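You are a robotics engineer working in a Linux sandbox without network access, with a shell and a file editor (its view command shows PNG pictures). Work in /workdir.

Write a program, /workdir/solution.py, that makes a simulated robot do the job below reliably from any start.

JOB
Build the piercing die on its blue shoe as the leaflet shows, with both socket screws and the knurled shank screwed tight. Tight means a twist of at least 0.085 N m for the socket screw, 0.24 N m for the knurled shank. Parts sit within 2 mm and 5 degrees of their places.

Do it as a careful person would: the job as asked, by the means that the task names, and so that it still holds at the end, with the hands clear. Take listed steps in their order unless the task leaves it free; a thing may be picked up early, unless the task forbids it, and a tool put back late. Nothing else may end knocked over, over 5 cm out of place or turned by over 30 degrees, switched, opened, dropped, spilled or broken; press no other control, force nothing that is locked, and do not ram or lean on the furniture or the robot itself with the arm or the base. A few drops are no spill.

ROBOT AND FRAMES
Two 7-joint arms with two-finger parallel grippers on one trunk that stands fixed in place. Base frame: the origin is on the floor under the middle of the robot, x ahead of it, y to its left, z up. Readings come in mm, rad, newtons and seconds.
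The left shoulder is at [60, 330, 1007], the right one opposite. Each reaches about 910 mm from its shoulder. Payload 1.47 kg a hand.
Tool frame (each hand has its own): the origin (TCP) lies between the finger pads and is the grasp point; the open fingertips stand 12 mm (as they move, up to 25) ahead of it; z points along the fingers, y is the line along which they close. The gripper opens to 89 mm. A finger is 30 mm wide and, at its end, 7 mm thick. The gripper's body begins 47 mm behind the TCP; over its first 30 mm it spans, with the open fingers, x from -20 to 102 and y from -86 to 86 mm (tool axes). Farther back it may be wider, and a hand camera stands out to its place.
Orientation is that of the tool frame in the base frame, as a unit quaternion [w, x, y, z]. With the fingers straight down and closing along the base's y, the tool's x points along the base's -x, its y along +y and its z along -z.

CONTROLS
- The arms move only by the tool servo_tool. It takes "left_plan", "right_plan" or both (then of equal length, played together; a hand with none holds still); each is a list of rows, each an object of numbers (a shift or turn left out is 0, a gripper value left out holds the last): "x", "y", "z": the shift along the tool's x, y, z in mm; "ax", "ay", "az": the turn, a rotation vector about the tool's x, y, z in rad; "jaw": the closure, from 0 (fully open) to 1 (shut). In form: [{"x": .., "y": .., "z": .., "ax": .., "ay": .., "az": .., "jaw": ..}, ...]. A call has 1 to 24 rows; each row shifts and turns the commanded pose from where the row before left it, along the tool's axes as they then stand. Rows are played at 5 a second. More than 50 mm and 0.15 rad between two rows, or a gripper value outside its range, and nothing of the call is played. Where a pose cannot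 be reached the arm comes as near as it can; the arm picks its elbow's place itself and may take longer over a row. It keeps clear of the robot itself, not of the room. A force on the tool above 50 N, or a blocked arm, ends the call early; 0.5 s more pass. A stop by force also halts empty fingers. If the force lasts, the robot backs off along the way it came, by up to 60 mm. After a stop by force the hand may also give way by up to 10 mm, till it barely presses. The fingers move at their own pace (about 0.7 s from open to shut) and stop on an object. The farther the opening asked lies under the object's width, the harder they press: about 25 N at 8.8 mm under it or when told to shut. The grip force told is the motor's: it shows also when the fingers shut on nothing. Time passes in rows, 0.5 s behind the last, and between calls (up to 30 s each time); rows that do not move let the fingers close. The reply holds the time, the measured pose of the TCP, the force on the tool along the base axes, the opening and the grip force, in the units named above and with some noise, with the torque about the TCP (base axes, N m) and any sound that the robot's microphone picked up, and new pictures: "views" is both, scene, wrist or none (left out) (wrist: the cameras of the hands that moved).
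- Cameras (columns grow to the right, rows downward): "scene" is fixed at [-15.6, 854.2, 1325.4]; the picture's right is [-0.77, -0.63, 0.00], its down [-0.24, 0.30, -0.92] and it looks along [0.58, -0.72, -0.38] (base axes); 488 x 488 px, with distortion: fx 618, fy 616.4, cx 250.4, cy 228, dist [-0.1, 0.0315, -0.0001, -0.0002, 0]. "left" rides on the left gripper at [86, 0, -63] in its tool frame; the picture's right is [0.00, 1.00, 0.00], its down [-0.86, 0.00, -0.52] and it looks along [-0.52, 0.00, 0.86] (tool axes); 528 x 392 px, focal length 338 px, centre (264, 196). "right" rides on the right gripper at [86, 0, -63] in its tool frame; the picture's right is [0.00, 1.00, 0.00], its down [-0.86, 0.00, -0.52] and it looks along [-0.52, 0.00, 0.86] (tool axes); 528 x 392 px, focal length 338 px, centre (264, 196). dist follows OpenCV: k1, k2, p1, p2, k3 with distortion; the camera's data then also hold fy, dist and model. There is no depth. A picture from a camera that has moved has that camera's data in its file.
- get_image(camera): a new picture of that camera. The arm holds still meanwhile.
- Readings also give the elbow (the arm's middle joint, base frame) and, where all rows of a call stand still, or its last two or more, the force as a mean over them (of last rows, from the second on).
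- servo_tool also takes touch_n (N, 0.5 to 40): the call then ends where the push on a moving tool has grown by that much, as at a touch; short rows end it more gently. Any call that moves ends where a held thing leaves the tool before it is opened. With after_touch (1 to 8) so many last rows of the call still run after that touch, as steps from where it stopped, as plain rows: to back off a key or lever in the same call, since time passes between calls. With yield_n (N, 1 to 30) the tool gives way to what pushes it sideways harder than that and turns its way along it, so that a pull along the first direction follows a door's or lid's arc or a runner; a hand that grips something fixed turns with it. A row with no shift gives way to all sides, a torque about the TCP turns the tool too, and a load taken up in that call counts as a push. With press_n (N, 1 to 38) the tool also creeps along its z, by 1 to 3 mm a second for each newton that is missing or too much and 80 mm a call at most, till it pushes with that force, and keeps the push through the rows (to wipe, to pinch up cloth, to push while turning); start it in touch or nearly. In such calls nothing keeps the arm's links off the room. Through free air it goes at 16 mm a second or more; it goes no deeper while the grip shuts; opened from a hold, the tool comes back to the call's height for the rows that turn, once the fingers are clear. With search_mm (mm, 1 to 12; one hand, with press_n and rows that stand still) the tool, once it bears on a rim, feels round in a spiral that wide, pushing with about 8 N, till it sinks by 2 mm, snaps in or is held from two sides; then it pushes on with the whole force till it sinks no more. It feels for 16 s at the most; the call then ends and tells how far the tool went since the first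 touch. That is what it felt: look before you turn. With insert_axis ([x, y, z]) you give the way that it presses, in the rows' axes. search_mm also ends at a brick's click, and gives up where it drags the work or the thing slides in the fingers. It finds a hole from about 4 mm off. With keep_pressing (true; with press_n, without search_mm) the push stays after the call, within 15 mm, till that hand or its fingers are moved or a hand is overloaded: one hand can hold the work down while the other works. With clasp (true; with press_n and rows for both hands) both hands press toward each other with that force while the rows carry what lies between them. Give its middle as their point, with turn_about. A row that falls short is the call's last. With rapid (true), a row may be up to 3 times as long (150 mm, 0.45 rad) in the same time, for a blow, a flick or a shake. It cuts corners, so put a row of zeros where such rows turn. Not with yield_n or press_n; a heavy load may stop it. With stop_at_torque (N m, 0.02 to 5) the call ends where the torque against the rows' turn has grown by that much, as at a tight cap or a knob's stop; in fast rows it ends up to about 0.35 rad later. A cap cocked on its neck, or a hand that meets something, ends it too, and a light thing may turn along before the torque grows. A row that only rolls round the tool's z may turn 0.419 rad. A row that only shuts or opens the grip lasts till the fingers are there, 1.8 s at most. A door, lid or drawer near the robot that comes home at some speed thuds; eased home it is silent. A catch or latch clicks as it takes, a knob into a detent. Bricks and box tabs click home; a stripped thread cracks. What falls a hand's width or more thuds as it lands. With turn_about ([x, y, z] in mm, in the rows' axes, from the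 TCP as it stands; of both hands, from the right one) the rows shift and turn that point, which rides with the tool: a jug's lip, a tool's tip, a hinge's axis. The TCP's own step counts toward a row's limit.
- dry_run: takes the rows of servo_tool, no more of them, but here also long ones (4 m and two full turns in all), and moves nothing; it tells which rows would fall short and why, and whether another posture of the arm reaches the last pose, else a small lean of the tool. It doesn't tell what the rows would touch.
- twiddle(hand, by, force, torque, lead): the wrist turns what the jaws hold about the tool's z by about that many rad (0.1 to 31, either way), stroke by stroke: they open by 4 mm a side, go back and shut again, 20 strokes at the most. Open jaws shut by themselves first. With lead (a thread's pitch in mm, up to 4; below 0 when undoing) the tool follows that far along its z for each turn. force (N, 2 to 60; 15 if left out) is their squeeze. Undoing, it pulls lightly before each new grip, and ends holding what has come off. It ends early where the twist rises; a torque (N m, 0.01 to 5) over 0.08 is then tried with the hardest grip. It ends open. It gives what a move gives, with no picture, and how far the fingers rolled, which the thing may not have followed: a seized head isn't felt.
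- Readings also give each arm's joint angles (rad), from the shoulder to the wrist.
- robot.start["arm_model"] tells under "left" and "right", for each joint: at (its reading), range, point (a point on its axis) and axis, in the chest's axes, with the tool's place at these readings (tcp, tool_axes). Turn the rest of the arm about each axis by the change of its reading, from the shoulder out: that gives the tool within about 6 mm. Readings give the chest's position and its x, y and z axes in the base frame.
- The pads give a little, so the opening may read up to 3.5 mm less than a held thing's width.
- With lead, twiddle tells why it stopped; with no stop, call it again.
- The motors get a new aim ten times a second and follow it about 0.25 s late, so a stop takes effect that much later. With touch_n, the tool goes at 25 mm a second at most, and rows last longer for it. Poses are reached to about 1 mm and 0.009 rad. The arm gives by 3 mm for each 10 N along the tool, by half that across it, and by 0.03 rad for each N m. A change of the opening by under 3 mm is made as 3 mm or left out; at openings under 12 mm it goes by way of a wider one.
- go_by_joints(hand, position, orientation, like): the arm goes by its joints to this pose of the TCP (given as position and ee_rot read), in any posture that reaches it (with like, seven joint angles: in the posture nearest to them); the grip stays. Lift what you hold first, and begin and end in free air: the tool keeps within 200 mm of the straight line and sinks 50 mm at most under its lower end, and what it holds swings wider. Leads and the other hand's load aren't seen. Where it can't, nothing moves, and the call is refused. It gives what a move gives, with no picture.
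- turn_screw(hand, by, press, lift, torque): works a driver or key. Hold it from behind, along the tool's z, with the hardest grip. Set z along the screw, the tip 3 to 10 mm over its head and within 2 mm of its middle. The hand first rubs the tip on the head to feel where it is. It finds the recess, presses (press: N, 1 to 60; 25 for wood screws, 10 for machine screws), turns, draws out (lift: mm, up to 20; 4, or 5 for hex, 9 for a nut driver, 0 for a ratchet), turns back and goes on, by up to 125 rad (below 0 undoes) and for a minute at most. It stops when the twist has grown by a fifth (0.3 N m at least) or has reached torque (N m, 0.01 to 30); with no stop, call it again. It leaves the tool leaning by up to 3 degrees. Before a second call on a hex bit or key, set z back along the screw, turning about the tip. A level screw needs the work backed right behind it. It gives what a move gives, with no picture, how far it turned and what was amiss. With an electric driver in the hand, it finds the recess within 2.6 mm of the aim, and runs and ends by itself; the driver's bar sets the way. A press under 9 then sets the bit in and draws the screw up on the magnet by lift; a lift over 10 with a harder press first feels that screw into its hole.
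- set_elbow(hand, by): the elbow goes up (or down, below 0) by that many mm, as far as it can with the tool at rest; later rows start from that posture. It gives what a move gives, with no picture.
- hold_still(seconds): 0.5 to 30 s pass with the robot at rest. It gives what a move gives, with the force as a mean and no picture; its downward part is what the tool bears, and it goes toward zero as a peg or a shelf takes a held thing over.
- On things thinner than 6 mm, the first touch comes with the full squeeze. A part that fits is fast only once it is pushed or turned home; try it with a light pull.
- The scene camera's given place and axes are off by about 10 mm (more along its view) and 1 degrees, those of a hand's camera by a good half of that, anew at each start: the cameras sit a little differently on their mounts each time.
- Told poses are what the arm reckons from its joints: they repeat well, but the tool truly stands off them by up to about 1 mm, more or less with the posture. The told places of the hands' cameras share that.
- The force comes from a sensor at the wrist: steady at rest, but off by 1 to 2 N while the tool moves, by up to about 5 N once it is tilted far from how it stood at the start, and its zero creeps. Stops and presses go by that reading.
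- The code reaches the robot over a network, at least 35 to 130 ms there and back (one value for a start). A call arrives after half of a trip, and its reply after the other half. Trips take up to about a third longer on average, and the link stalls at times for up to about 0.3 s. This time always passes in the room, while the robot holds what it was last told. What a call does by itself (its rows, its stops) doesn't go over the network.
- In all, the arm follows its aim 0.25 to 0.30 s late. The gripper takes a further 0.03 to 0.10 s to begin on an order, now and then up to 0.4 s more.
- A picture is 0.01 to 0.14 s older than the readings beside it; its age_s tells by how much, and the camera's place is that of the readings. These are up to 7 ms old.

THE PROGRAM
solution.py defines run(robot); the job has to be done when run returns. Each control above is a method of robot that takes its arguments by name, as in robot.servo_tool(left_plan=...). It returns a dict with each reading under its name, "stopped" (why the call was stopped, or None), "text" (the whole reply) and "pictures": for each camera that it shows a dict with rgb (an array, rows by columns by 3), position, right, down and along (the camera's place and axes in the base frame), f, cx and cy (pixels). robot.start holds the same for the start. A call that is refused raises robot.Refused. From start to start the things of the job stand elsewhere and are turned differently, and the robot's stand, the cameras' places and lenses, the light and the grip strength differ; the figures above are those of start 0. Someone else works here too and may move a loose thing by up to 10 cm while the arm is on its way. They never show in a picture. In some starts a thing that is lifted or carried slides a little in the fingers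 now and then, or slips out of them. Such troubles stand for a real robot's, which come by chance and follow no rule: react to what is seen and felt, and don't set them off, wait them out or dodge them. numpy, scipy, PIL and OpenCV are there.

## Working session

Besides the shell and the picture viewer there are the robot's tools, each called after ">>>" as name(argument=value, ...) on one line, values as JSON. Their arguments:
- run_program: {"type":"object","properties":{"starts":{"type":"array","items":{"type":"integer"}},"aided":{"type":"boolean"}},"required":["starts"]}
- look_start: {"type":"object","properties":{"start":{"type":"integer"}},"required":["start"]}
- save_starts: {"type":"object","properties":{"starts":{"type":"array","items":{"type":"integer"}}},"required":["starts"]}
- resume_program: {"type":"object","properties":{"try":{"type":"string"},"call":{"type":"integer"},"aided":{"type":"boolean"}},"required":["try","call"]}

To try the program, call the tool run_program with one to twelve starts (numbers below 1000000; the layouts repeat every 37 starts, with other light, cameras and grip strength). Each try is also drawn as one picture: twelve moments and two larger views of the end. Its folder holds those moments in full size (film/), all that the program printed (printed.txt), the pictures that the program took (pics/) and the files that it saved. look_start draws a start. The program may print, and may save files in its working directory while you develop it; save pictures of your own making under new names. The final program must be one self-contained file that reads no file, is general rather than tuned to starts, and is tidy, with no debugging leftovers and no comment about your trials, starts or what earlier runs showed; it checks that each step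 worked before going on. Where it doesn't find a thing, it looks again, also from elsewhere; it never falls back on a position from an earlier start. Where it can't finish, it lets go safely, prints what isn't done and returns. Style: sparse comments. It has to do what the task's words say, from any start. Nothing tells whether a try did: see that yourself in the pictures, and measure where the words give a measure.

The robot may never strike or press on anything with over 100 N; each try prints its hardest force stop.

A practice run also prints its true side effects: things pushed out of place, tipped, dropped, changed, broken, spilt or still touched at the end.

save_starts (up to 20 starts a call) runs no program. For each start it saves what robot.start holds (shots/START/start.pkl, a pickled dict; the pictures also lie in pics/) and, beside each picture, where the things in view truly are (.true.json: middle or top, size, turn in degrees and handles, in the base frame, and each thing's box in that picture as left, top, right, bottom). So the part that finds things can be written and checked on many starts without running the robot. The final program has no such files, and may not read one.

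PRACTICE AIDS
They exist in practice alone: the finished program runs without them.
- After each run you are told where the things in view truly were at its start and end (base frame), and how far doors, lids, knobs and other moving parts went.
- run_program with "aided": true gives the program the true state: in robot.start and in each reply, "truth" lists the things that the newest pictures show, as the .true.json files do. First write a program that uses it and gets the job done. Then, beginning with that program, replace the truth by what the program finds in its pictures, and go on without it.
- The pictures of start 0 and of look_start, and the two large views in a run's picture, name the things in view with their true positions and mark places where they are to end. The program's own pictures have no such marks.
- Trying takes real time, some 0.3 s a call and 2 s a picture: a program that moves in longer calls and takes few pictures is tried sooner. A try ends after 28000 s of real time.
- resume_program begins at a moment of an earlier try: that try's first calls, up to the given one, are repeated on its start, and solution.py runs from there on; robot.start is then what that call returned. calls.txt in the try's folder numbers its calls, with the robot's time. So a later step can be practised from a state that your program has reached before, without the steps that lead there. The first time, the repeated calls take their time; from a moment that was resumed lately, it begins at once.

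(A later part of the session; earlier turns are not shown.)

```bash
cd /workdir/dev; wc -l src/*; cat build.sh; cat hooks.py; cat modes.py
```

```text
  256 src/10_geom.py
  359 src/20_vision.py
  259 src/30_arm.py
  237 src/40_bench.py
  299 src/50_job.py
  139 src/60_tow.py
   85 src/70_job.py
 1634 total
#!/bin/bash
cd /workdir/dev; cat src/*.py $@ hooks.py > ../solution.py; python3 -m py_compile ../solution.py; rm -rf ../__pycache__


# ---- development hooks
import pickle as _pickle, time as _time, traceback as _tb
np.set_printoptions(precision=2, suppress=True, linewidth=200)
_L = open("log.txt", "w")
_REC = []
_STATE = {"t": 0, "n": 0, "truth": {}}
def log(*a):
    txt = [x for x in a if not isinstance(x, (View, Part))]
    views = [x for x in a if isinstance(x, View)]
    tag = ""
    if views:
        v = views[0]
        _REC.append(dict(tag=" ".join(str(x) for x in txt[:2])[:24], rgb=v.rgb, focal=v.focal, centre=v.centre, tool_R=v.tool_R, tcp=v.tcp, width=v.width, mount=v.mount.copy(), truth=_STATE["truth"], mat=_STATE.get("mat"),
                         parts=[(x.kind, x.p.copy(), x.R.copy()) for x in a if isinstance(x, Part)]))
        tag = "#%d" % (len(_REC) - 1)
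    print("%4d %5.0f" % (_STATE["n"], _STATE["t"]), *[round(float(x), 2) if isinstance(x, float) else x for x in txt], tag, file=_L, flush=True)
_TAB = np.array([[829.0, -161.0], [879.0, -156.0], [836.0, -220.0], [858.0, -197.0], [884.0, -129.0], [817.0, -126.0], [822.0, -173.0], [861.0, -209.0], [817.0, -202.0], [844.0, -174.0], [813.0, -225.0], [820.0, -224.0], [816.0, -213.0], [800.0, -166.0], [846.0, -163.0], [870.0, -193.0], [828.0, -206.0], [853.0, -161.0], [855.0, -199.0], [840.0, -170.0], [862.0, -207.0], [821.0, -174.0], [850.0, -210.0], [865.0, -179.0], [859.0, -181.0], [872.0, -133.0], [829.0, -147.0], [853.0, -169.0], [833.0, -189.0], [867.0, -183.0], [851.0, -204.0], [824.0, -220.0], [859.0, -191.0], [837.0, -154.0], [850.0, -179.0], [849.0, -211.0], [831.0, -174.0]])
_NAMES = {"dowel": "dowel", "die block": "die block", "bush": "bush", "stripper": "stripper", "screw": "screw", "pillar": "pillar", "spring": "spring", "punch plate": "punch plate", "punch": "piercing", "backing plate": "backing", "shank": "shank"}
def truth(kind):
    t = _STATE["truth"]
    t = t.get("things", []) if isinstance(t, dict) else t
    return "T" + str([[round(c) for c in x["centre"]] + [round(x.get("yaw", 0)), round(x.get("tilt", 0))] for x in t if _NAMES[kind] in x["name"]]).replace(" ", "")
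def dev_mode(name): return _STATE.get("layout") in MODES.get(name, ())
def dev(job):
    b = [p for p in job.loose if p.kind == "backing plate"]
    _STATE["layout"] = int(np.linalg.norm(_TAB - b[0].p[:2], axis=1).argmin()) if b else -1
    _STATE["mat"] = job.mat
    log("layout", _STATE["layout"], __import__("os").getcwd())
    if dev_mode("drop"):
        drop_test(job); return True
    if "experiment" in globals() and not dev_mode("full"):
        experiment(job); return True
    return False
def dev_torque(arm, arc, half, width, torque, kind):
    if not dev_mode("torque"): return
    for k in (1.3, 1.7, 2.2, 3.0):
        arm.go(width + 7, {}, *arc(wrap(heading_of(arm.R) - arm.radial(arm.p)), half, 20)[1:], rapid=True)
        arm.follow(0, *arc(half, half - 60, 4)[1:], free=False, settle=0, stop_at_torque=torque * k)
        log("TORQUE", round(torque * k, 2), arm.stopped_by("torque grew"), round(half - wrap(heading_of(arm.R) - arm.radial(arm.p))), arm.read("torque"), truth(kind))
        if not arm.stopped_by("torque grew"): break
def _state(o): return {k: v for k, v in o.__dict__.items() if k not in ("robot", "arms", "left", "right", "take", "seat")}
def _plain(x):
    if isinstance(x, Part): return ("Part", x.kind, x.p, x.R)
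    if isinstance(x, Chain): return ("Chain", x.__dict__)
    if isinstance(x, list): return [_plain(v) for v in x]
    if isinstance(x, dict): return {k: _plain(v) for k, v in x.items() if k != "pictures"}
    return x
def _rich(x):
    if isinstance(x, tuple) and x and isinstance(x[0], str) and x[0] == "Part": return Part(*x[1:])
    if isinstance(x, tuple) and x and isinstance(x[0], str) and x[0] == "Chain":
        c = Chain.__new__(Chain); c.__dict__.update(x[1]); return c
    if isinstance(x, list): return [_rich(v) for v in x]
    if isinstance(x, dict): return {k: _rich(v) for k, v in x.items()}
    return x
_SAVES = {}
def dev_save(job):
    _SAVES[_STATE["n"]] = _pickle.dumps(_plain([_state(job), _state(job.left), _state(job.right), _STATE.get("layout")]))
    _pickle.dump(_SAVES, open("saves.pkl", "wb"))
    log("SAVE", _STATE["n"], len(job.built), "joints", job.left.read("joint angles"), job.right.read("joint angles"))
def dev_load(job):
    if not RESUME: return False
    j, l, r, _STATE["layout"] = _rich(_pickle.loads(_pickle.load(open("/workdir/runs/%s/saves.pkl" % RESUME[0], "rb"))[RESUME[1]]))
    job.__dict__.update(j); job.left.__dict__.update(l); job.right.__dict__.update(r); _STATE["n"] = RESUME[1]; _STATE["mat"] = job.mat
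    return True
def drop_test(job):
    rnd = np.random.default_rng(_STATE["layout"] + SEED)
    todo = {"drop": False}
    take = job.take
    def dropping(arm, part, grasp, turned):
        ok = take(arm, part, grasp, turned)
        if ok and todo["drop"]:
            todo["drop"] = False
            arm.go((arm.p + [*rnd.normal(0, rnd.choice([1.5, 8]), 2), rnd.uniform(15, 50)], arm.R))
            log("DROP", part.kind, arm.load().p)
            arm.reply = job.robot.servo_tool(**{arm.side + "_plan": [{"jaw": float(max(0, 1 - (arm.width + 14) / OPEN))}, {}, {}, {}]})
            arm.dropped, arm.held = arm.load(), None
            raise Trouble("dropped on purpose")
        return ok
    job.take = dropping
    steps = [s for s in STEPS if "plate" not in s[0]]
    steps = steps[:1] + steps[5:7] + steps[1:5] + steps[7:] if _STATE["layout"] % 2 else steps
    for kind, seats in steps:
        for local in seats:
            seat = Part(kind, job.shoe.at(*local), job.shoe.R)
            todo["drop"] = True
            try:
                if kind in ("punch", "shank"):
                    part = [p for p in job.loose if p.kind == kind][-1]
                    job.forget(part); job.loose.insert(0, part)
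                    seat = part.moved(); old = job.seat
                    job.seat = lambda p: Place(p, range(0, 360, 15), job.z + 22, job.z + 22 - p.p[2], 10)
                job.install(seat)
            except Trouble as t:
                log("SKIP", kind, t)
                for arm in job.arms:
                    if arm.held:
                        job.set_down(arm, next(job.free_places(arm.load())))
                    arm.dropped = None
class _Spy:
    def __init__(s, r):
        s._r = r; s.start = r.start; s.Refused = r.Refused
        if RESUME: s.start = {**_pickle.load(open("/workdir/shots/0/start.pkl", "rb")), **r.start}
    def __getattr__(s, k):
        f = getattr(s._r, k)
        def g(**kw):
            r = f(**kw); _STATE["n"] += 1
            if "t" in r: _STATE["t"] = r["t"]
            if r.get("truth") is not None: _STATE["truth"] = r["truth"]
            ex = [l for l in r.get("text", "").split("\n") if l and not l.startswith(("t:", "left_", "right_", "chest", "truth")) and "joints allow" not in l and "picture" not in l[:30]]
            if ex and k != "get_image" and "changed by as much" not in ex[0] and "torque grew" not in ex[0]: log("  *", k, " | ".join(ex)[:420])
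            return r
        return g
_run = run
def run(robot):
    t0 = _time.time()
    try:
        _run(_Spy(robot))
    except Exception:
        log(_tb.format_exc()); print(_tb.format_exc()[-600:])
    log("end real", _time.time() - t0, "cpu", _time.process_time())
    _pickle.dump(_REC, open("rec.pkl", "wb"))

MODES = {}
SEED = 0
RESUME = None
def experiment(job):
    lay = _STATE["layout"]
    plate = job.locate("punch plate"); arm = job.left
    outward = plate if plate.R[1, 0] > 0 else plate.moved(R=plate.R @ spin(180))
    job.glance(job.right, plate.p[0] - 150, plate.p[1] - 150, 120, 25, 62); job.right.parked = True
    points = job.cloud(plate); hole = outward.at(HOLE, 0, 10); d = outward.R[:, 0]
    m, aside = max((min(job.merit(arm, *hook_pose(hole + d * s, arm.radial(hole) + a), 0, points) for s in (0, 25, 50, 90)), a) for a in range(-60, 61, 6))
    p, R = hook_pose(hole, arm.radial(hole) + aside)
    log("merit", m, aside)
    job.travel(arm, p + UP * 55, R, OPEN, look=True)
    view, seen = arm.view(), outward
    for reaches in ((9, 6, 4), (3, 2, 1.5, 1.5)):
        seen = fit(seen, [view], FLAT, reaches, job.things(plate))
    shift = seen.at(HOLE, 0, 0) - outward.at(HOLE, 0, 0)
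    arm.go(0, {}, {}, (p + shift + UP * 13, R), step=20)
    arm.follow((p + shift - UP * 5, R), step=3, touch_n=4, free=False)
    log("hooked", arm.pose()[0] - p - shift, arm.read("ft_force"))
    def look(tag):
        r = job.robot.get_image(camera="right"); pic = r["pictures"]["right"]
        t = _STATE["truth"]; t = t.get("things", []) if isinstance(t, dict) else t
        log(tag, arm.read("ft_force"), [(x["name"], x["centre"], x["yaw"], x["tilt"]) for x in t if "rest" in x["name"] or "punch plate" in x["name"]], View(pic, job.right.read("position"), 88.8, job.right.mount), seen)
    look("start")
    def mv(by, tag, dz=0, **o):
        arm.follow((arm.p + d * by + UP * dz, R), free=False, **o); look(tag)
    slow = dict(touch_n=20)
    if lay == 0:
        for k in (8, 8, 8, 10, 14): mv(k, "slow", **slow)
        mv(-48, "slowback", **slow); mv(45, "fast"); mv(-45, "fastback")
    elif lay == 1:
        mv(45, "fast"); mv(-45, "fastback"); mv(45, "rapid", rapid=True); mv(-45, "fastback"); mv(45, "mid", step=15)
    elif lay == 2:
        mv(0, "raise", 2.0); mv(45, "slowraised", **slow); mv(-45, "slowback", **slow); mv(45, "mid", step=15); mv(-45, "midback", step=15); mv(45, "fast")
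    else:
        mv(8, "slow", **slow); mv(0, "press", -6); mv(20, "slowpressed", -2, **slow); mv(20, "slowpressed", -2, **slow); mv(40, "fastpressed", -2)
    arm.rise(30, step=8)
    job.forget(plate); job.search("punch plate", plate.middle + d * 50)
```

```bash
cd /workdir/dev; cat src/10_geom.py
```

```text
"""Builds the piercing die. Lengths are in mm, angles in rad unless a name says degrees."""
import math
from itertools import product

import cv2
import numpy as np
from scipy.ndimage import maximum_filter1d
from scipy.spatial.transform import Rotation

UP = np.array([0.0, 0.0, 1.0])


class Trouble(Exception):
    """A step did not work out."""


def rot(vector):
    return Rotation.from_rotvec(vector).as_matrix()


def rotvec(matrix):
    return Rotation.from_matrix(matrix).as_rotvec()


def spin(degrees):
    return rot([0, 0, math.radians(degrees)])


def pointing(heading, tilt):
    """Fingers tilted from straight down toward the heading (degrees), the camera on that side."""
    return spin(heading) @ np.diag([1.0, -1.0, -1.0]) @ rot([0, math.radians(tilt), 0])


def aligned(axis, toward):
    """A frame with its z along the axis and its x as near to `toward` as can be."""
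    y = unit(np.cross(axis, toward))
    return np.stack([np.cross(y, axis), y, axis], 1)


def bearing(vector):
    return math.degrees(math.atan2(vector[1], vector[0]))


def wrap(degrees, period=360):
    return (degrees + period / 2) % period - period / 2


def unit(vector):
    return vector / (np.linalg.norm(vector, axis=-1, keepdims=True) + 1e-12)


def circle(x, y, z, radius, step=1.2):
    a = np.linspace(0, 2 * np.pi, max(16, int(2 * np.pi * radius / step)), endpoint=False)
    return np.stack([x + radius * np.cos(a), y + radius * np.sin(a), z + 0 * a,
                     -np.sin(a), np.cos(a), 0 * a], 1)


def segment(a, b, step=3.0):
    a, b = np.array(a, float), np.array(b, float)
    t = np.linspace(0, 1, max(3, int(np.linalg.norm(b - a) / step)))[:, None]
    return np.hstack([a + (b - a) * t, np.tile(unit(b - a), (len(t), 1))])


def rectangle(length, width, z, cut, step=3.0, y=0.0):
    a, b = length / 2, width / 2
    cut = min(cut, b / 2)
    return np.vstack([segment([cut - a, y + s * b, z], [a - cut, y + s * b, z], step) for s in (-1, 1)]
                     + [segment([s * a, y + cut - b, z], [s * a, y + b - cut, z], step) for s in (-1, 1)])


class Shape:
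    """Tubes (radius, z0, z1), slabs (length, width, z0, z1 and maybe y) and rims (x, y, z, radius).

    Edges are rows of a point and its tangent; the origin is the middle of the underside.
    """

    def __init__(self, tubes=(), slabs=(), rims=()):
        self.tubes, self.slabs, self.rims = list(tubes), [(*slab, 0)[:5] for slab in slabs], list(rims)
        self.height = max([t[2] for t in self.tubes] + [s[3] for s in self.slabs])
        self.radius = max([t[0] for t in self.tubes] + [math.hypot(*s[:2]) / 2 for s in self.slabs])
        cloud = []
        for radius, z0, z1 in self.tubes:
            cloud += [circle(0, 0, z, radius, 6)[:, :3] for z in np.linspace(z0, z1, int((z1 - z0) / 8) + 2)]
        for length, width, z0, z1, y0 in self.slabs:
            x, y = np.meshgrid(np.linspace(-length / 2, length / 2, int(length / 7) + 2),
                               np.linspace(-width / 2, width / 2, int(width / 7) + 2))
            cloud += [np.stack([x.ravel(), y0 + y.ravel(), np.full(x.size, z1)], 1),
                      *(rectangle(length, width, z, 0, 6, y0)[:, :3] for z in (z0, (z0 + z1) / 2))]
        self.cloud = np.vstack(cloud)

    def contains(self, points, grow):
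        x, y, z = np.moveaxis(points, -1, 0)
        hit = np.zeros(x.shape, bool)
        for radius, z0, z1 in self.tubes:
            hit |= (np.hypot(x, y) < max(radius + grow, 0.75 * radius)) & (z > z0 - grow) & (z < z1 + grow)
        for length, width, z0, z1, y0 in self.slabs:
            hit |= (abs(x) < length / 2 + grow) & (abs(y - y0) < width / 2 + grow) & (z > z0 - grow) & (z < z1 + grow)
        return hit

    def top_edges(self):
        edges = [circle(*rim) for rim in self.rims if rim[2] > self.height - 2]
        edges += [rectangle(s[0], s[1], s[3], 6, 1.5, s[4]) for s in self.slabs if s[3] == self.height]
        return np.vstack(edges)

    def edges(self, eye):
        edges = [circle(*rim) for rim in self.rims]
        for radius, z0, z1 in self.tubes:
            far = math.hypot(eye[0], eye[1])
            if far > 1.3 * radius and z1 - z0 > 8:
                for side in (-1, 1):
                    a = math.atan2(eye[1], eye[0]) + side * math.acos(radius / far)
                    x, y = radius * math.cos(a), radius * math.sin(a)
                    edges.append(segment([x, y, z0 + 2], [x, y, z1 - 2]))
        for length, width, z0, z1, y0 in self.slabs:
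            low = rectangle(length, width, z0, 7, 6, y0)
            outward = np.where(abs(low[:, 3:4]) > 0.5, [0, 1, 0], [1, 0, 0]) * np.sign(low[:, :3] - [0, y0, 0])
            facing = (unit(eye - low[:, :3]) * outward).sum(1) > 0.15
            edges += [rectangle(length, width, z1 - 0.5, 7, 3, y0), low[facing]]
        return np.vstack(edges)


def mirrored(z, *holes):
    return [(s * x, s * y, z, radius) for x, y, radius in holes for s in (-1, 1)]


def round_rims(*rims):
    return [(0, 0, z, radius) for radius, z in rims]


SHAPES = {
    "shoe": Shape(slabs=[(230, 100, 0, 22)],
                  rims=mirrored(21, (85, 0, 9.12), (19, 0, 5.45), (46, 12, 4.08), (46, -12, 2.87))),
    "rack": Shape(slabs=[(135, 100, 0, 22)]),
    "rest": Shape(slabs=[(40, 136, 0, 4), (40, 12, 4, 13, -62), (40, 12, 4, 13, 62)]),
    "die block": Shape(slabs=[(116, 48, 0, 15)], rims=mirrored(14.2, (19, 0, 8.2), (46, 12, 4.2), (46, -12, 3.0))),
    "stripper": Shape(slabs=[(116, 48, 0, 12)], rims=mirrored(11.2, (19, 0, 5.3), (46, 12, 4.2), (46, -12, 3.0))),
    "punch plate": Shape(slabs=[(210, 46, 0, 10)], rims=mirrored(9.5, (85, 0, 9.5), (19, 0, 7.5)) + [(0, 0, 9.5, 4.2)]),
    "backing plate": Shape(slabs=[(210, 46, 0, 8)], rims=mirrored(7.5, (85, 0, 9.5)) + [(0, 0, 7.5, 5.0)]),
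    "dowel": Shape([(4, 0, 45)], rims=round_rims((3.3, 45), (4, 44), (4, 1))),
    "pillar": Shape([(9, 0, 100)], rims=round_rims((8, 100), (9, 98.5), (9, 1))),
    "bush": Shape([(8, 0, 15)], rims=round_rims((7.2, 15), (5.1, 15), (8, 14.2), (8, 0.8))),
    "spring": Shape([(13.2, 0, 50)], rims=round_rims((13.1, 49), (10.2, 49.5))),
    "screw": Shape([(2.5, 0, 30), (5, 30, 38)], rims=round_rims((4.8, 38), (3, 38), (2.5, 0.5))),
    "punch": Shape([(5, 0, 33), (7, 33, 38)], rims=round_rims((6.9, 38), (5, 0.5))),
    "shank": Shape([(4, 0, 15), (16.5, 15, 28), (12.5, 28, 64)], rims=round_rims((11.3, 64), (12.5, 62.5), (16.2, 28))),
    "key": Shape([(2.5, 0, 96)], [(58, 16, 96, 112)]),
    "tube": Shape([(6, 0, 30)], rims=round_rims((6, 30), (3.6, 30))),
}
# How the axis of a part with a head or a collar rises when it lies on its side, in degrees.
SLOPES = {"screw": 4.8, "punch": 3.5, "shank": -6.3}


class Part:
    """A thing of the job and where it is believed to be."""

    def __init__(self, kind, p, R=np.eye(3)):
        self.kind, self.shape = kind, SHAPES[kind]
        self.p, self.R = np.array(p, float), np.array(R)
        self.score = 0.0
        self.propped = False

    def at(self, *local):
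        return self.p + self.R @ np.array(local, float)

    def moved(self, p=None, R=None):
        return Part(self.kind, self.p if p is None else p, self.R if R is None else R)

    def flipped(self):
        return self.moved(self.top, self.R * [1, -1, -1])

    def settled(self, floor):
        """The part as it would stand or lie on a level floor."""
        if self.shape.slabs or self.lean < 30:
            return self.moved([*self.middle[:2], floor], spin(self.yaw))
        axis = spin(bearing(self.axis)) @ unit(np.array([1, 0, math.tan(math.radians(SLOPES.get(self.kind, 0)))]))
        part = self.moved(self.middle - axis * self.shape.height / 2, aligned(axis, -UP))
        part.p[2] += floor - part.cloud()[:, 2].min()
        return part

    @property
    def axis(self):
        return self.R[:, 2]

    @property
    def top(self):
        return self.at(0, 0, self.shape.height)

    @property
    def middle(self):
        return self.at(0, 0, self.shape.height / 2)

    @property
    def yaw(self):
        return bearing(self.R[:, 0])

    @property
    def lean(self):
        return math.degrees(math.acos(min(1.0, max(-1.0, self.R[2, 2]))))

    def cloud(self):
        return self.shape.cloud @ self.R.T + self.p

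    def contains(self, points, grow=0.0):
        return self.shape.contains((points - self.p) @ self.R, grow)


class Relief:
    """The height of the tallest part over each spot of the bench, with the parts widened by a margin."""

    def __init__(self, parts, floor, margin=0):
        self.floor = floor
        self.grid = np.full((340, 780), floor, np.float32)
        for cloud in sorted((part.cloud() for part in parts), key=lambda cloud: cloud[:, 2].max()):
            hull = cv2.convexHull(np.stack(self.cells(cloud)[::-1], 1).astype(np.int32))
            cv2.fillConvexPoly(self.grid, hull, float(cloud[:, 2].max()))
        if margin:
            self.grid = cv2.dilate(self.grid, cv2.getStructuringElement(cv2.MORPH_ELLIPSE, (margin | 1,) * 2))
        bare = (self.grid < floor + 1).astype(np.uint8)
        outside, inside = (np.minimum(cv2.distanceTransform(mask, cv2.DIST_L2, 5), 500) for mask in (bare, 1 - bare))
        self.gaps = np.where(bare, 2 * outside - 1, 1 - 2 * inside)

    @staticmethod
    def cells(points):
        return (np.clip(np.round((points[..., 0] - 380) / 2).astype(int), 0, 339),
                np.clip(np.round((points[..., 1] + 780) / 2).astype(int), 0, 779))

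    def height(self, points):
        return self.grid[self.cells(points)]

    def room(self, points):
        """The level distance to the nearest part; below zero within one."""
        return self.gaps[self.cells(points)]


def fingertip(width):
    """How far the fingertips stand ahead of the TCP."""
    return 25 - 13.3 * (max(width, 0) / 89) ** 2.6


def hand_boxes(width):
    """Centres and half sizes of boxes round the hand, in the tool frame; fingers come first."""
    tip, half = fingertip(width), width / 2
    boxes = []
    for x, y0, y1, z0, z1 in ((15.3, half, half + 7.5, tip - 42, tip),
                              (9, half + 7, half + 14, tip - 45, tip - 8),
                              (13, max(half - 10, 0), half + 24, tip - 58, tip - 42),
                              (10, 20, max(half + 44, 54), tip - 100, tip - 56)):
        boxes += [(-x, x, y0, y1, z0, z1), (-x, x, -y1, -y0, z0, z1)]
    boxes += [(-20, 20, -51, 51, -77, -47), (-28, 28, -51, 51, -100, -77), (-37, 37, -47, 47, -150, -100),
              (-58, -30, -19, 19, -128, -82), (72, 114, -24, 24, -106, -58), (30, 80, -8, 8, -128, -85),
              (-44, 44, -44, 44, -290, -150)]
    boxes = np.array(boxes, float)
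    return (boxes[:, 1::2] + boxes[:, ::2]) / 2, (boxes[:, 1::2] - boxes[:, ::2]) / 2


CORNERS = np.array([[x, y, z] for x in (-1, 1) for y in (-1, 1) for z in (-1, 1)], float)
```

```bash
cd /workdir/dev; cat src/20_vision.py
```

```text
# ---------------------------------------------------------------- vision

MOUNT_P = np.array([86.2, 0.0, -63.3])
MOUNT_R = rot(rotvec(np.array([[0, 1, 0], [-0.8558, 0, -0.5173], [-0.5173, 0, 0.8558]]).T))


class View:
    """A hand camera's picture. `mount` is the camera's offset and turn on its mount, shared with the arm."""

    def __init__(self, picture, tcp, width, mount):
        self.rgb = np.asarray(picture["rgb"], np.uint8)
        self.focal = picture["f"]
        self.centre = np.array([picture["cx"], picture["cy"]]) - 0.5
        axes = np.stack([picture["right"], picture["down"], picture["along"]], 1)
        self.tool_R = rot(rotvec(axes)) @ MOUNT_R.T
        self.tcp, self.width, self.mount = np.array(tcp, float), width, mount
        self.image = cv2.GaussianBlur(16 * np.sqrt(self.rgb.astype(np.float32) + 6), (0, 0), 0.6)

    def camera(self):
        return (self.tcp + self.tool_R @ (MOUNT_P + self.mount[:3]),
                self.tool_R @ MOUNT_R @ rot(self.mount[3:]))

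    def project(self, points):
        eye, axes = self.camera()
        d = (points - eye) @ axes
        return d[..., :2] / np.maximum(d[..., 2:], 1.0) * self.focal + self.centre

    def ground(self, pixels, z):
        eye, axes = self.camera()
        pixels = np.asarray(pixels, float)
        d = np.concatenate([(pixels - self.centre) / self.focal, np.ones(pixels.shape[:-1] + (1,))], -1) @ axes.T
        return eye + d * ((z - eye[2]) / np.minimum(d[..., 2:], -0.05))

    def paint(self, mask, points):
        hull = cv2.convexHull(np.round(np.clip(self.project(points), -3000, 3000)).astype(np.int32))
        cv2.fillConvexPoly(mask, hull, 1)

    def blocked(self, grow=3, parts=()):
        """Pixels on the fingers, on the given parts or at the picture's border."""
        mask = np.zeros(self.rgb.shape[:2], np.uint8)
        centres, halves = hand_boxes(self.width)
        for centre, half in zip(centres[:6], halves[:6]):
            self.paint(mask, (centre + CORNERS * half) @ self.tool_R.T + self.tcp)
        for part in parts:
            self.paint(mask, part.cloud())
        mask[[0, -1]] = mask[:, [0, -1]] = 1
        return cv2.dilate(mask, np.ones((2 * grow + 1, 2 * grow + 1), np.uint8)) > 0

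    def lookup(self, array, points):
        pixels = np.round(self.project(points)).astype(int)
        return array[np.clip(pixels[..., 1], 0, array.shape[0] - 1), np.clip(pixels[..., 0], 0, array.shape[1] - 1)]

    def sees(self, points, part=None, others=(), grow=3):
        """Which points are hidden neither by the fingers, nor by their own part, nor by the others."""
        seen = ~self.lookup(self.blocked(grow), points)
        eye = self.camera()[0]
        rays = points[:, None] + unit(eye - points)[:, None] * np.arange(1.5, 110, 2.0)[:, None]
        low, high = rays.min((0, 1)), rays.max((0, 1))
        if part is not None:
            seen &= ~part.contains(rays, -1.3).any(1)
        for other in others:
            cloud = other.cloud()
            if (cloud.max(0) > low).all() and (cloud.min(0) < high).all():
                seen &= ~other.contains(rays, -0.3 if other.shape.slabs else 1.0).any(1)
        return seen

    def edge_offsets(self, pixels, normals, reach):
        """Offset along each normal to the strongest edge within reach, and that edge's strength."""
        t = np.arange(-reach - 1, reach + 1.01, 0.5)
        grid = pixels[:, None] + normals[:, None] * t[:, None]
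        along = (normals[:, ::-1] * [1, -1])[:, None]
        profile = sum(cv2.remap(self.image, (grid + k * along).astype(np.float32), None, cv2.INTER_LINEAR,
                                borderMode=cv2.BORDER_REPLICATE) for k in (-0.7, 0, 0.7)) / 3
        slope = np.linalg.norm(profile[:, 2:] - profile[:, :-2], axis=2)
        t = t[2:-2]
        peak = (slope[:, 1:-1] >= slope[:, :-2]) & (slope[:, 1:-1] >= slope[:, 2:])
        k = np.argmax(slope[:, 1:-1] * peak * np.exp(-0.5 * (t / reach) ** 2), 1)
        i = np.arange(len(pixels))
        a, b, c = slope[i, k], slope[i, k + 1], slope[i, k + 2]
        return t[k] + np.clip(0.25 * (a - c) / np.minimum(a - 2 * b + c, -1e-6), -0.5, 0.5), b * peak[i, k]


def align(edges_at, views, sigma, reaches):
    """Finds the parameters at which the edges, one array for each view, lie on the pictures' edges.

    Returns them with the share of the edge points that found a match.
    """
    sigma = np.array(sigma, float)
    free = np.flatnonzero(sigma)
    x = np.zeros(len(sigma))

    def pixels_at(x):
        return np.vstack([view.project(edges[:, :3]) for view, edges in zip(views, edges_at(x))])

    for reach in reaches:
        normals, targets, weights = [], [], []
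        for view, edges in zip(views, edges_at(x)):
            pixels = view.project(edges[:, :3])
            normal = unit(view.project(edges[:, :3] + 0.1 * edges[:, 3:]) - pixels)[:, ::-1] * [1, -1]
            offset, strength = view.edge_offsets(pixels, normal, reach)
            normals.append(normal)
            targets.append(pixels + normal * offset[:, None])
            weights.append(np.clip((strength - 2.5) / 6, 0, 1))
        normals, targets, weights = np.vstack(normals), np.vstack(targets), np.concatenate(weights)

        def miss(x):
            return ((pixels_at(x) - targets) * normals).sum(1)

        r = miss(x)
        J = np.stack([(miss(x + np.eye(len(x))[i] * sigma * 1e-3) - r) / 1e-3 for i in free], 1)
        step = np.zeros(len(free))
        for scale in (0.7, 0.45, 0.3, 0.3):
            w = weights / (1 + ((r + J @ step) / (scale * reach)) ** 2) ** 2
            step = -np.linalg.solve(J.T @ (J * w[:, None]) + np.eye(len(free)), J.T @ (w * r) + x[free] / sigma[free])
        x[free] += step * sigma[free]
    return x, float(np.mean(weights * (abs(miss(x)) < 0.9)))


def visible_edges(part, view, others=(), grow=3):
    edges = part.shape.edges(part.R.T @ (view.camera()[0] - part.p))
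    return edges[view.sees(edges[:, :3] @ part.R.T + part.p, part, others, grow)]


def placed(edges, p, R):
    return np.hstack([edges[:, :3] @ R.T + p, edges[:, 3:] @ R.T])


def fit(part, views, sigma, reaches=(4, 2.5, 1.5, 1.5), others=(), axes=np.eye(3), riders=(), pivot=None):
    """A copy of the part, shifted along and turned about the axes (as far as sigma allows) to suit the views.

    Riders move with the part and add their edges; others only hide it.
    """
    group = [part, *riders]
    pivot = part.middle if pivot is None else pivot
    seen = []
    for view in views:
        edges = np.vstack([placed(visible_edges(one, view, [o for o in [*group, *others] if o is not one]),
                                  one.p - pivot, one.R) for one in group])
        if len(edges) >= 10:
            seen.append((view, edges))
    if not seen:
        return part.moved()

    def edges_at(x):
        return [placed(edges, pivot + axes @ x[:3], rot(axes @ x[3:])) for _, edges in seen]

    x, score = align(edges_at, [view for view, _ in seen], sigma, reaches)
    turn = rot(axes @ x[3:])
    result = part.moved(pivot + axes @ x[:3] + turn @ (part.p - pivot), turn @ part.R)
    result.score = score * min(1.0, sum(len(edges) for _, edges in seen) / 30)
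    return result


def finger_edges(width):
    half = width / 2
    edges = []
    for s in (-1, 1):
        edges += [segment([15, s * (half + 7.7), -6.3], [15, s * (half + 7.7), 8.7], 1),
                  segment([15, s * (half + 3), 10.7], [15, s * (half + 6), 10.7], 0.5),
                  segment([11, s * half, 11.15], [-10, s * half, 11.15], 1.4),
                  segment([-14.3, s * half, 7.15], [-14.3, s * half, -3.85], 1.1)]
    return np.vstack(edges)


def calibrate(shoe, views, mount):
    """Fits the camera's mount and the shoe's pose together, from several views with open fingers."""
    outline = rectangle(230, 100, 21.5, 10, 5)
    for rough, reaches in ((True, (25, 16, 10, 6, 4)), (False, (3, 2, 2)), (None, (6, 4, 3, 2, 2))):
        start = mount.copy()
        if rough:
            seen = [outline[view.sees(outline[:, :3] @ shoe.R.T + shoe.p, grow=22)] for view in views]
        else:
            seen = [visible_edges(shoe, view, grow=5) for view in views]
        seen = [(view, edges) for view, edges in zip(views, seen) if len(edges) > 10]
        fingers = [(view, placed(finger_edges(view.width), view.tcp, view.tool_R)) for view in views if rough is None]

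        def edges_at(x):
            mount[:] = start + x[4:]
            p, R = shoe.p + x[:3], rot([0, 0, x[3]]) @ shoe.R
            return [placed(edges, p, R) for _, edges in seen] + [edges for _, edges in fingers]

        x, score = align(edges_at, [view for view, _ in seen + fingers],
                         [20, 20, 20, 0.1, 6, 6, 6, 0.02, 0.02, 0.02], reaches)
        mount[:] = start + x[4:]
        shoe = shoe.moved(shoe.p + x[:3], rot([0, 0, x[3]]) @ shoe.R)
    shoe.score = score
    return shoe


def edge_map(views, z, low, size, cell):
    """Edge directions (doubled angles, as complex numbers) in the plane at height z."""
    x, y = np.meshgrid(low[0] + np.arange(size[0] * cell) + 0.5 - cell / 2,
                       low[1] + np.arange(size[1] * cell) + 0.5 - cell / 2, indexing="ij")
    points = np.stack([x, y, np.full(x.shape, z)], -1)
    total, count = np.zeros(x.shape + (2,), np.float32), np.zeros(x.shape, np.float32)
    for view in views:
        pixels = view.project(points).astype(np.float32)
        flat = cv2.GaussianBlur(cv2.remap(view.image, pixels, None, cv2.INTER_LINEAR), (0, 0), 0.6)
        gx, gy = np.gradient(flat, axis=(0, 1))
        tensor = np.stack([(gx * gx - gy * gy).sum(2), 2 * (gx * gy).sum(2)], -1)
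        valid = cv2.remap((~view.blocked(6)).astype(np.uint8), pixels, None, cv2.INTER_NEAREST)
        total += tensor * (valid / (np.linalg.norm(tensor, axis=2) + 30))[..., None]
        count += valid
    field = cv2.resize(total / np.maximum(count, 1)[..., None], (size[1], size[0]), interpolation=cv2.INTER_AREA)
    return field[..., 0] + 1j * field[..., 1]


def scan(kind, views, z, count=4):
    """The most likely poses of a part that stands upright with its underside at height z."""
    shape = SHAPES[kind]
    cell = 2 if shape.slabs else 1
    corners = np.vstack([view.ground([[0, 0], [528, 0], [0, 392], [528, 392]], z) for view in views])[:, :2]
    low = np.maximum(corners.min(0), [380, -750]) - shape.radius
    high = np.minimum(corners.max(0), [1020, 750]) + shape.radius
    size = [cv2.getOptimalDFTSize(int(s / cell) + 1) for s in high - low]
    spectrum = np.fft.fft2(edge_map(views, z + shape.height, low, size, cell))
    best, best_yaw = np.full(size, -1.0), np.zeros(size)
    edges = shape.top_edges()
    for yaw in np.arange(-180, 0, 2.0 if shape.radius > 90 else 3.0) if shape.slabs else [0.0]:
        turned = placed(edges, 0, spin(yaw))
        template = np.zeros(size, complex)
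        index = np.round(turned[:, :2] / cell).astype(int)
        np.add.at(template, (index[:, 0], index[:, 1]), -(turned[:, 3] + 1j * turned[:, 4]) ** 2 / len(edges))
        score = np.fft.ifft2(spectrum * np.conj(np.fft.fft2(template))).real
        best_yaw[score > best] = yaw
        best = np.maximum(best, score)
    found = []
    for _ in range(count):
        i, j = np.unravel_index(best.argmax(), size)
        part = Part(kind, [low[0] + i * cell, low[1] + j * cell, z], spin(best_yaw[i, j]))
        part.score = best[i, j]
        found.append(part)
        cv2.circle(best, (int(j), int(i)), int(min(shape.radius * 1.5, 40) / cell), -1, -1)
    return found


def strange_edges(view, known):
    """Edge directions in a picture (doubled angles, as complex numbers) that the known parts don't explain."""
    gy, gx = np.gradient(cv2.GaussianBlur(view.image, (0, 0), 0.7), axis=(0, 1))
    field = np.stack([(gx * gx - gy * gy).sum(2), 2 * (gx * gy).sum(2)], -1)
    field /= np.linalg.norm(field, axis=2, keepdims=True) + 12
    mask = view.blocked(4, [part for part in known if part.shape.tubes]).astype(np.uint8)
    for part in known:
        if part.shape.slabs:
            edges = placed(visible_edges(part, view, [o for o in known if o is not part]), part.p, part.R)
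            ends = [view.project(edges[:, :3] + reach * edges[:, 3:]) for reach in (-2.5, 2.5)]
            cv2.polylines(mask, np.round(np.stack(ends, 1)).astype(np.int32), False, 1, 5)
    return field * (1 - mask)[..., None]


def outline_match(shape, view, field, bottoms, axes):
    """How well the outlines of a round part, for many poses at once, lie on a picture's edges."""
    ends = np.stack([bottoms, bottoms + shape.height * axes])
    a, b = view.project(ends) @ np.array([1, 1j])
    rays = ends - view.camera()[0]
    scale_a, scale_b = (view.focal / np.maximum(rays @ view.camera()[1][:, 2], 20))[..., None]
    squash = abs((unit(rays[0] + rays[1]) * axes).sum(1))[:, None] + 1e-3
    a, b = a[:, None], b[:, None]
    along = (b - a + 1e-6) / abs(b - a + 1e-6)

    def match(pixels, tangents):
        found = field[np.clip(np.round(pixels.imag).astype(int), 0, field.shape[0] - 1),
                      np.clip(np.round(pixels.real).astype(int), 0, field.shape[1] - 1)]
        return -(found * np.conj(tangents * tangents)).real.mean(1)

    t = np.linspace(0.07, 0.93, 7)
    radii = np.array([next(r for r, _, z1 in shape.tubes if z1 >= k * shape.height) for k in t])
    out = 1j * along * radii * (scale_a + (scale_b - scale_a) * t)
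    sides = [match(a + (b - a) * t + s * out, along) for s in (-1, 1)]
    angle = np.array([-0.9, 0.0, 0.9])
    rim = along * (squash * np.cos(angle) + 1j * np.sin(angle))
    tangent = along * (1j * np.cos(angle) - squash * np.sin(angle))
    caps = sum(match(end + s * rim * tube[0] * scale, tangent / abs(tangent))
               for end, s, tube, scale in ((a, -1, shape.tubes[0], scale_a), (b, 1, shape.tubes[-1], scale_b))) / 2
    share = np.clip(abs(b - a)[:, 0] / (abs(b - a)[:, 0] + 3 * shape.radius * scale_a[:, 0]), 0, 0.72)
    return share * (0.3 * (sides[0] + sides[1]) + 0.4 * np.minimum(*sides)) + (1 - share) * caps


def hunt(kind, views, known, relief, low, high, count=6):
    """The most likely poses of a round part that stands, lies or leans anywhere between two corners."""
    shape, random = SHAPES[kind], np.random.default_rng(0)
    n = int(np.clip(np.prod(np.subtract(high, low)), 40000, 300000) * 1.5)
    rise = random.choice([0.0, 0.0, 0.0, 0.5, 0.5, 1.0], n)
    rise = np.where(rise == 0.5, random.uniform(0, 1, n), rise) * np.pi / 2
    turn = random.uniform(0, 2 * np.pi, n)
    axes = np.stack([np.cos(turn) * np.cos(rise), np.sin(turn) * np.cos(rise), np.sin(rise)], 1)
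    feet = np.hstack([random.uniform(low, high, (n, 2)), np.zeros((n, 1))])
    middles = feet + axes * shape.height / 2
    feet[:, 2] = relief.height(np.where(rise[:, None] == 0, middles, feet)) + shape.tubes[-1][0] * np.cos(rise)
    middles = feet + axes * shape.height / 2
    axes *= np.where(rise < 1.2, random.choice([-1, 1], n), 1)[:, None]
    edges = [strange_edges(view, known) for view in views]
    for blur, keep, copies, spread in ((3.0, 2500, 12, 2.5), (2.2, 1200, 14, 1.6), (1.5, 600, 16, 1.0),
                                       (1.0, 400, 16, 0.6), (1.0, 400, 1, 0.0)):
        bottoms = middles - axes * shape.height / 2
        scores = np.sort([outline_match(shape, view, cv2.GaussianBlur(field, (0, 0), blur) @ np.array([1, 1j]),
                                        bottoms, axes) for view, field in zip(views, edges)], 0)[-3:].mean(0)
        scores[middles[:, 2] < relief.height(middles) - 12 * abs(axes[:, 2]) ** 4 + 1] = -1
        order = np.argsort(-scores)[:20 * keep]
        # Only the best few in each cell go on, so that no single spot crowds out the rest.
        cell = np.round(middles[order, :2] / 12) @ [1000, 1]
        by_cell = np.argsort(cell, kind="stable")
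        rank = np.arange(len(order)) - np.searchsorted(cell[by_cell], cell[by_cell])
        order = order[np.sort(by_cell[rank < 25])][:keep]
        middles, axes, scores = (np.repeat(array[order], copies, 0) for array in (middles, axes, scores))
        noise = spread * (np.arange(len(axes)) % copies > 0)[:, None]
        middles = middles + noise * (random.normal(size=axes.shape) + axes * random.normal(size=(len(axes), 1)) * 1.5)
        axes = unit(axes + noise * random.normal(size=axes.shape) * 2 / shape.height)
    found = []
    for middle, axis, score in zip(middles, axes, scores):
        if len(found) < count and all(np.linalg.norm(middle - f.middle) > 8 or axis @ f.axis < 0 for f in found):
            found.append(Part(kind, middle - axis * shape.height / 2, aligned(axis, [0.1, 0, -1])))
            found[-1].score = score
    return found


def colour(part, views, others=()):
    """Median colour (logarithms) of a part's upper side."""
    shape = part.shape
    if shape.slabs:
        length, width, _, top, _ = shape.slabs[0]
        local = rectangle(length - 10, width - 10, top, 0)[:, :3]
    else:
        local = np.vstack([circle(0, 0, shape.height * k, 0.8 * shape.tubes[-1][0])[:, :3]
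                           for k in ((1,) if part.lean < 30 else (0.25, 0.5, 0.75))])
    points = local @ part.R.T + part.p
    samples = np.vstack([view.lookup(view.rgb, points)[view.sees(points, None, others)] for view in views])
    return np.log(np.median(samples, 0) + 4.0) if len(samples) > 4 else None


def bench_colour(views):
    return np.log(np.median(np.vstack([view.rgb[~view.blocked(5)][::7] for view in views]), 0) + 4.0)


# Tints relative to the bench's mat: red minus green, blue minus green, and the range of brightness.
TINTS = {
    "shoe": (0.0, 0.36, -0.8, 0.8),
    "rack": (0.43, -0.26, -0.6, 0.9),
    "rest": (0.43, -0.26, -0.6, 0.9),
    "stripper": (0.34, -0.5, -0.6, 1.1),
    "die block": (0.21, 0.15, -0.35, 1.3),
    "punch plate": (0.21, 0.15, -0.2, 1.3),
    "backing plate": (0.18, 0.22, -1.8, -0.15),
    "bush": (0.14, 0.16, -2.2, -0.1),
    "spring": (-0.42, -0.27, -1.4, 0.6),
}


def tint_suits(part, views, mat):
    if part.kind not in TINTS:
        return True
    found = colour(part, views)
    if found is None:
        return False
    red, green, blue = found - mat
    want_red, want_blue, dark, bright = TINTS[part.kind]
    return math.hypot(red - green - want_red, blue - green - want_blue) < 0.27 and dark < green < bright
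```

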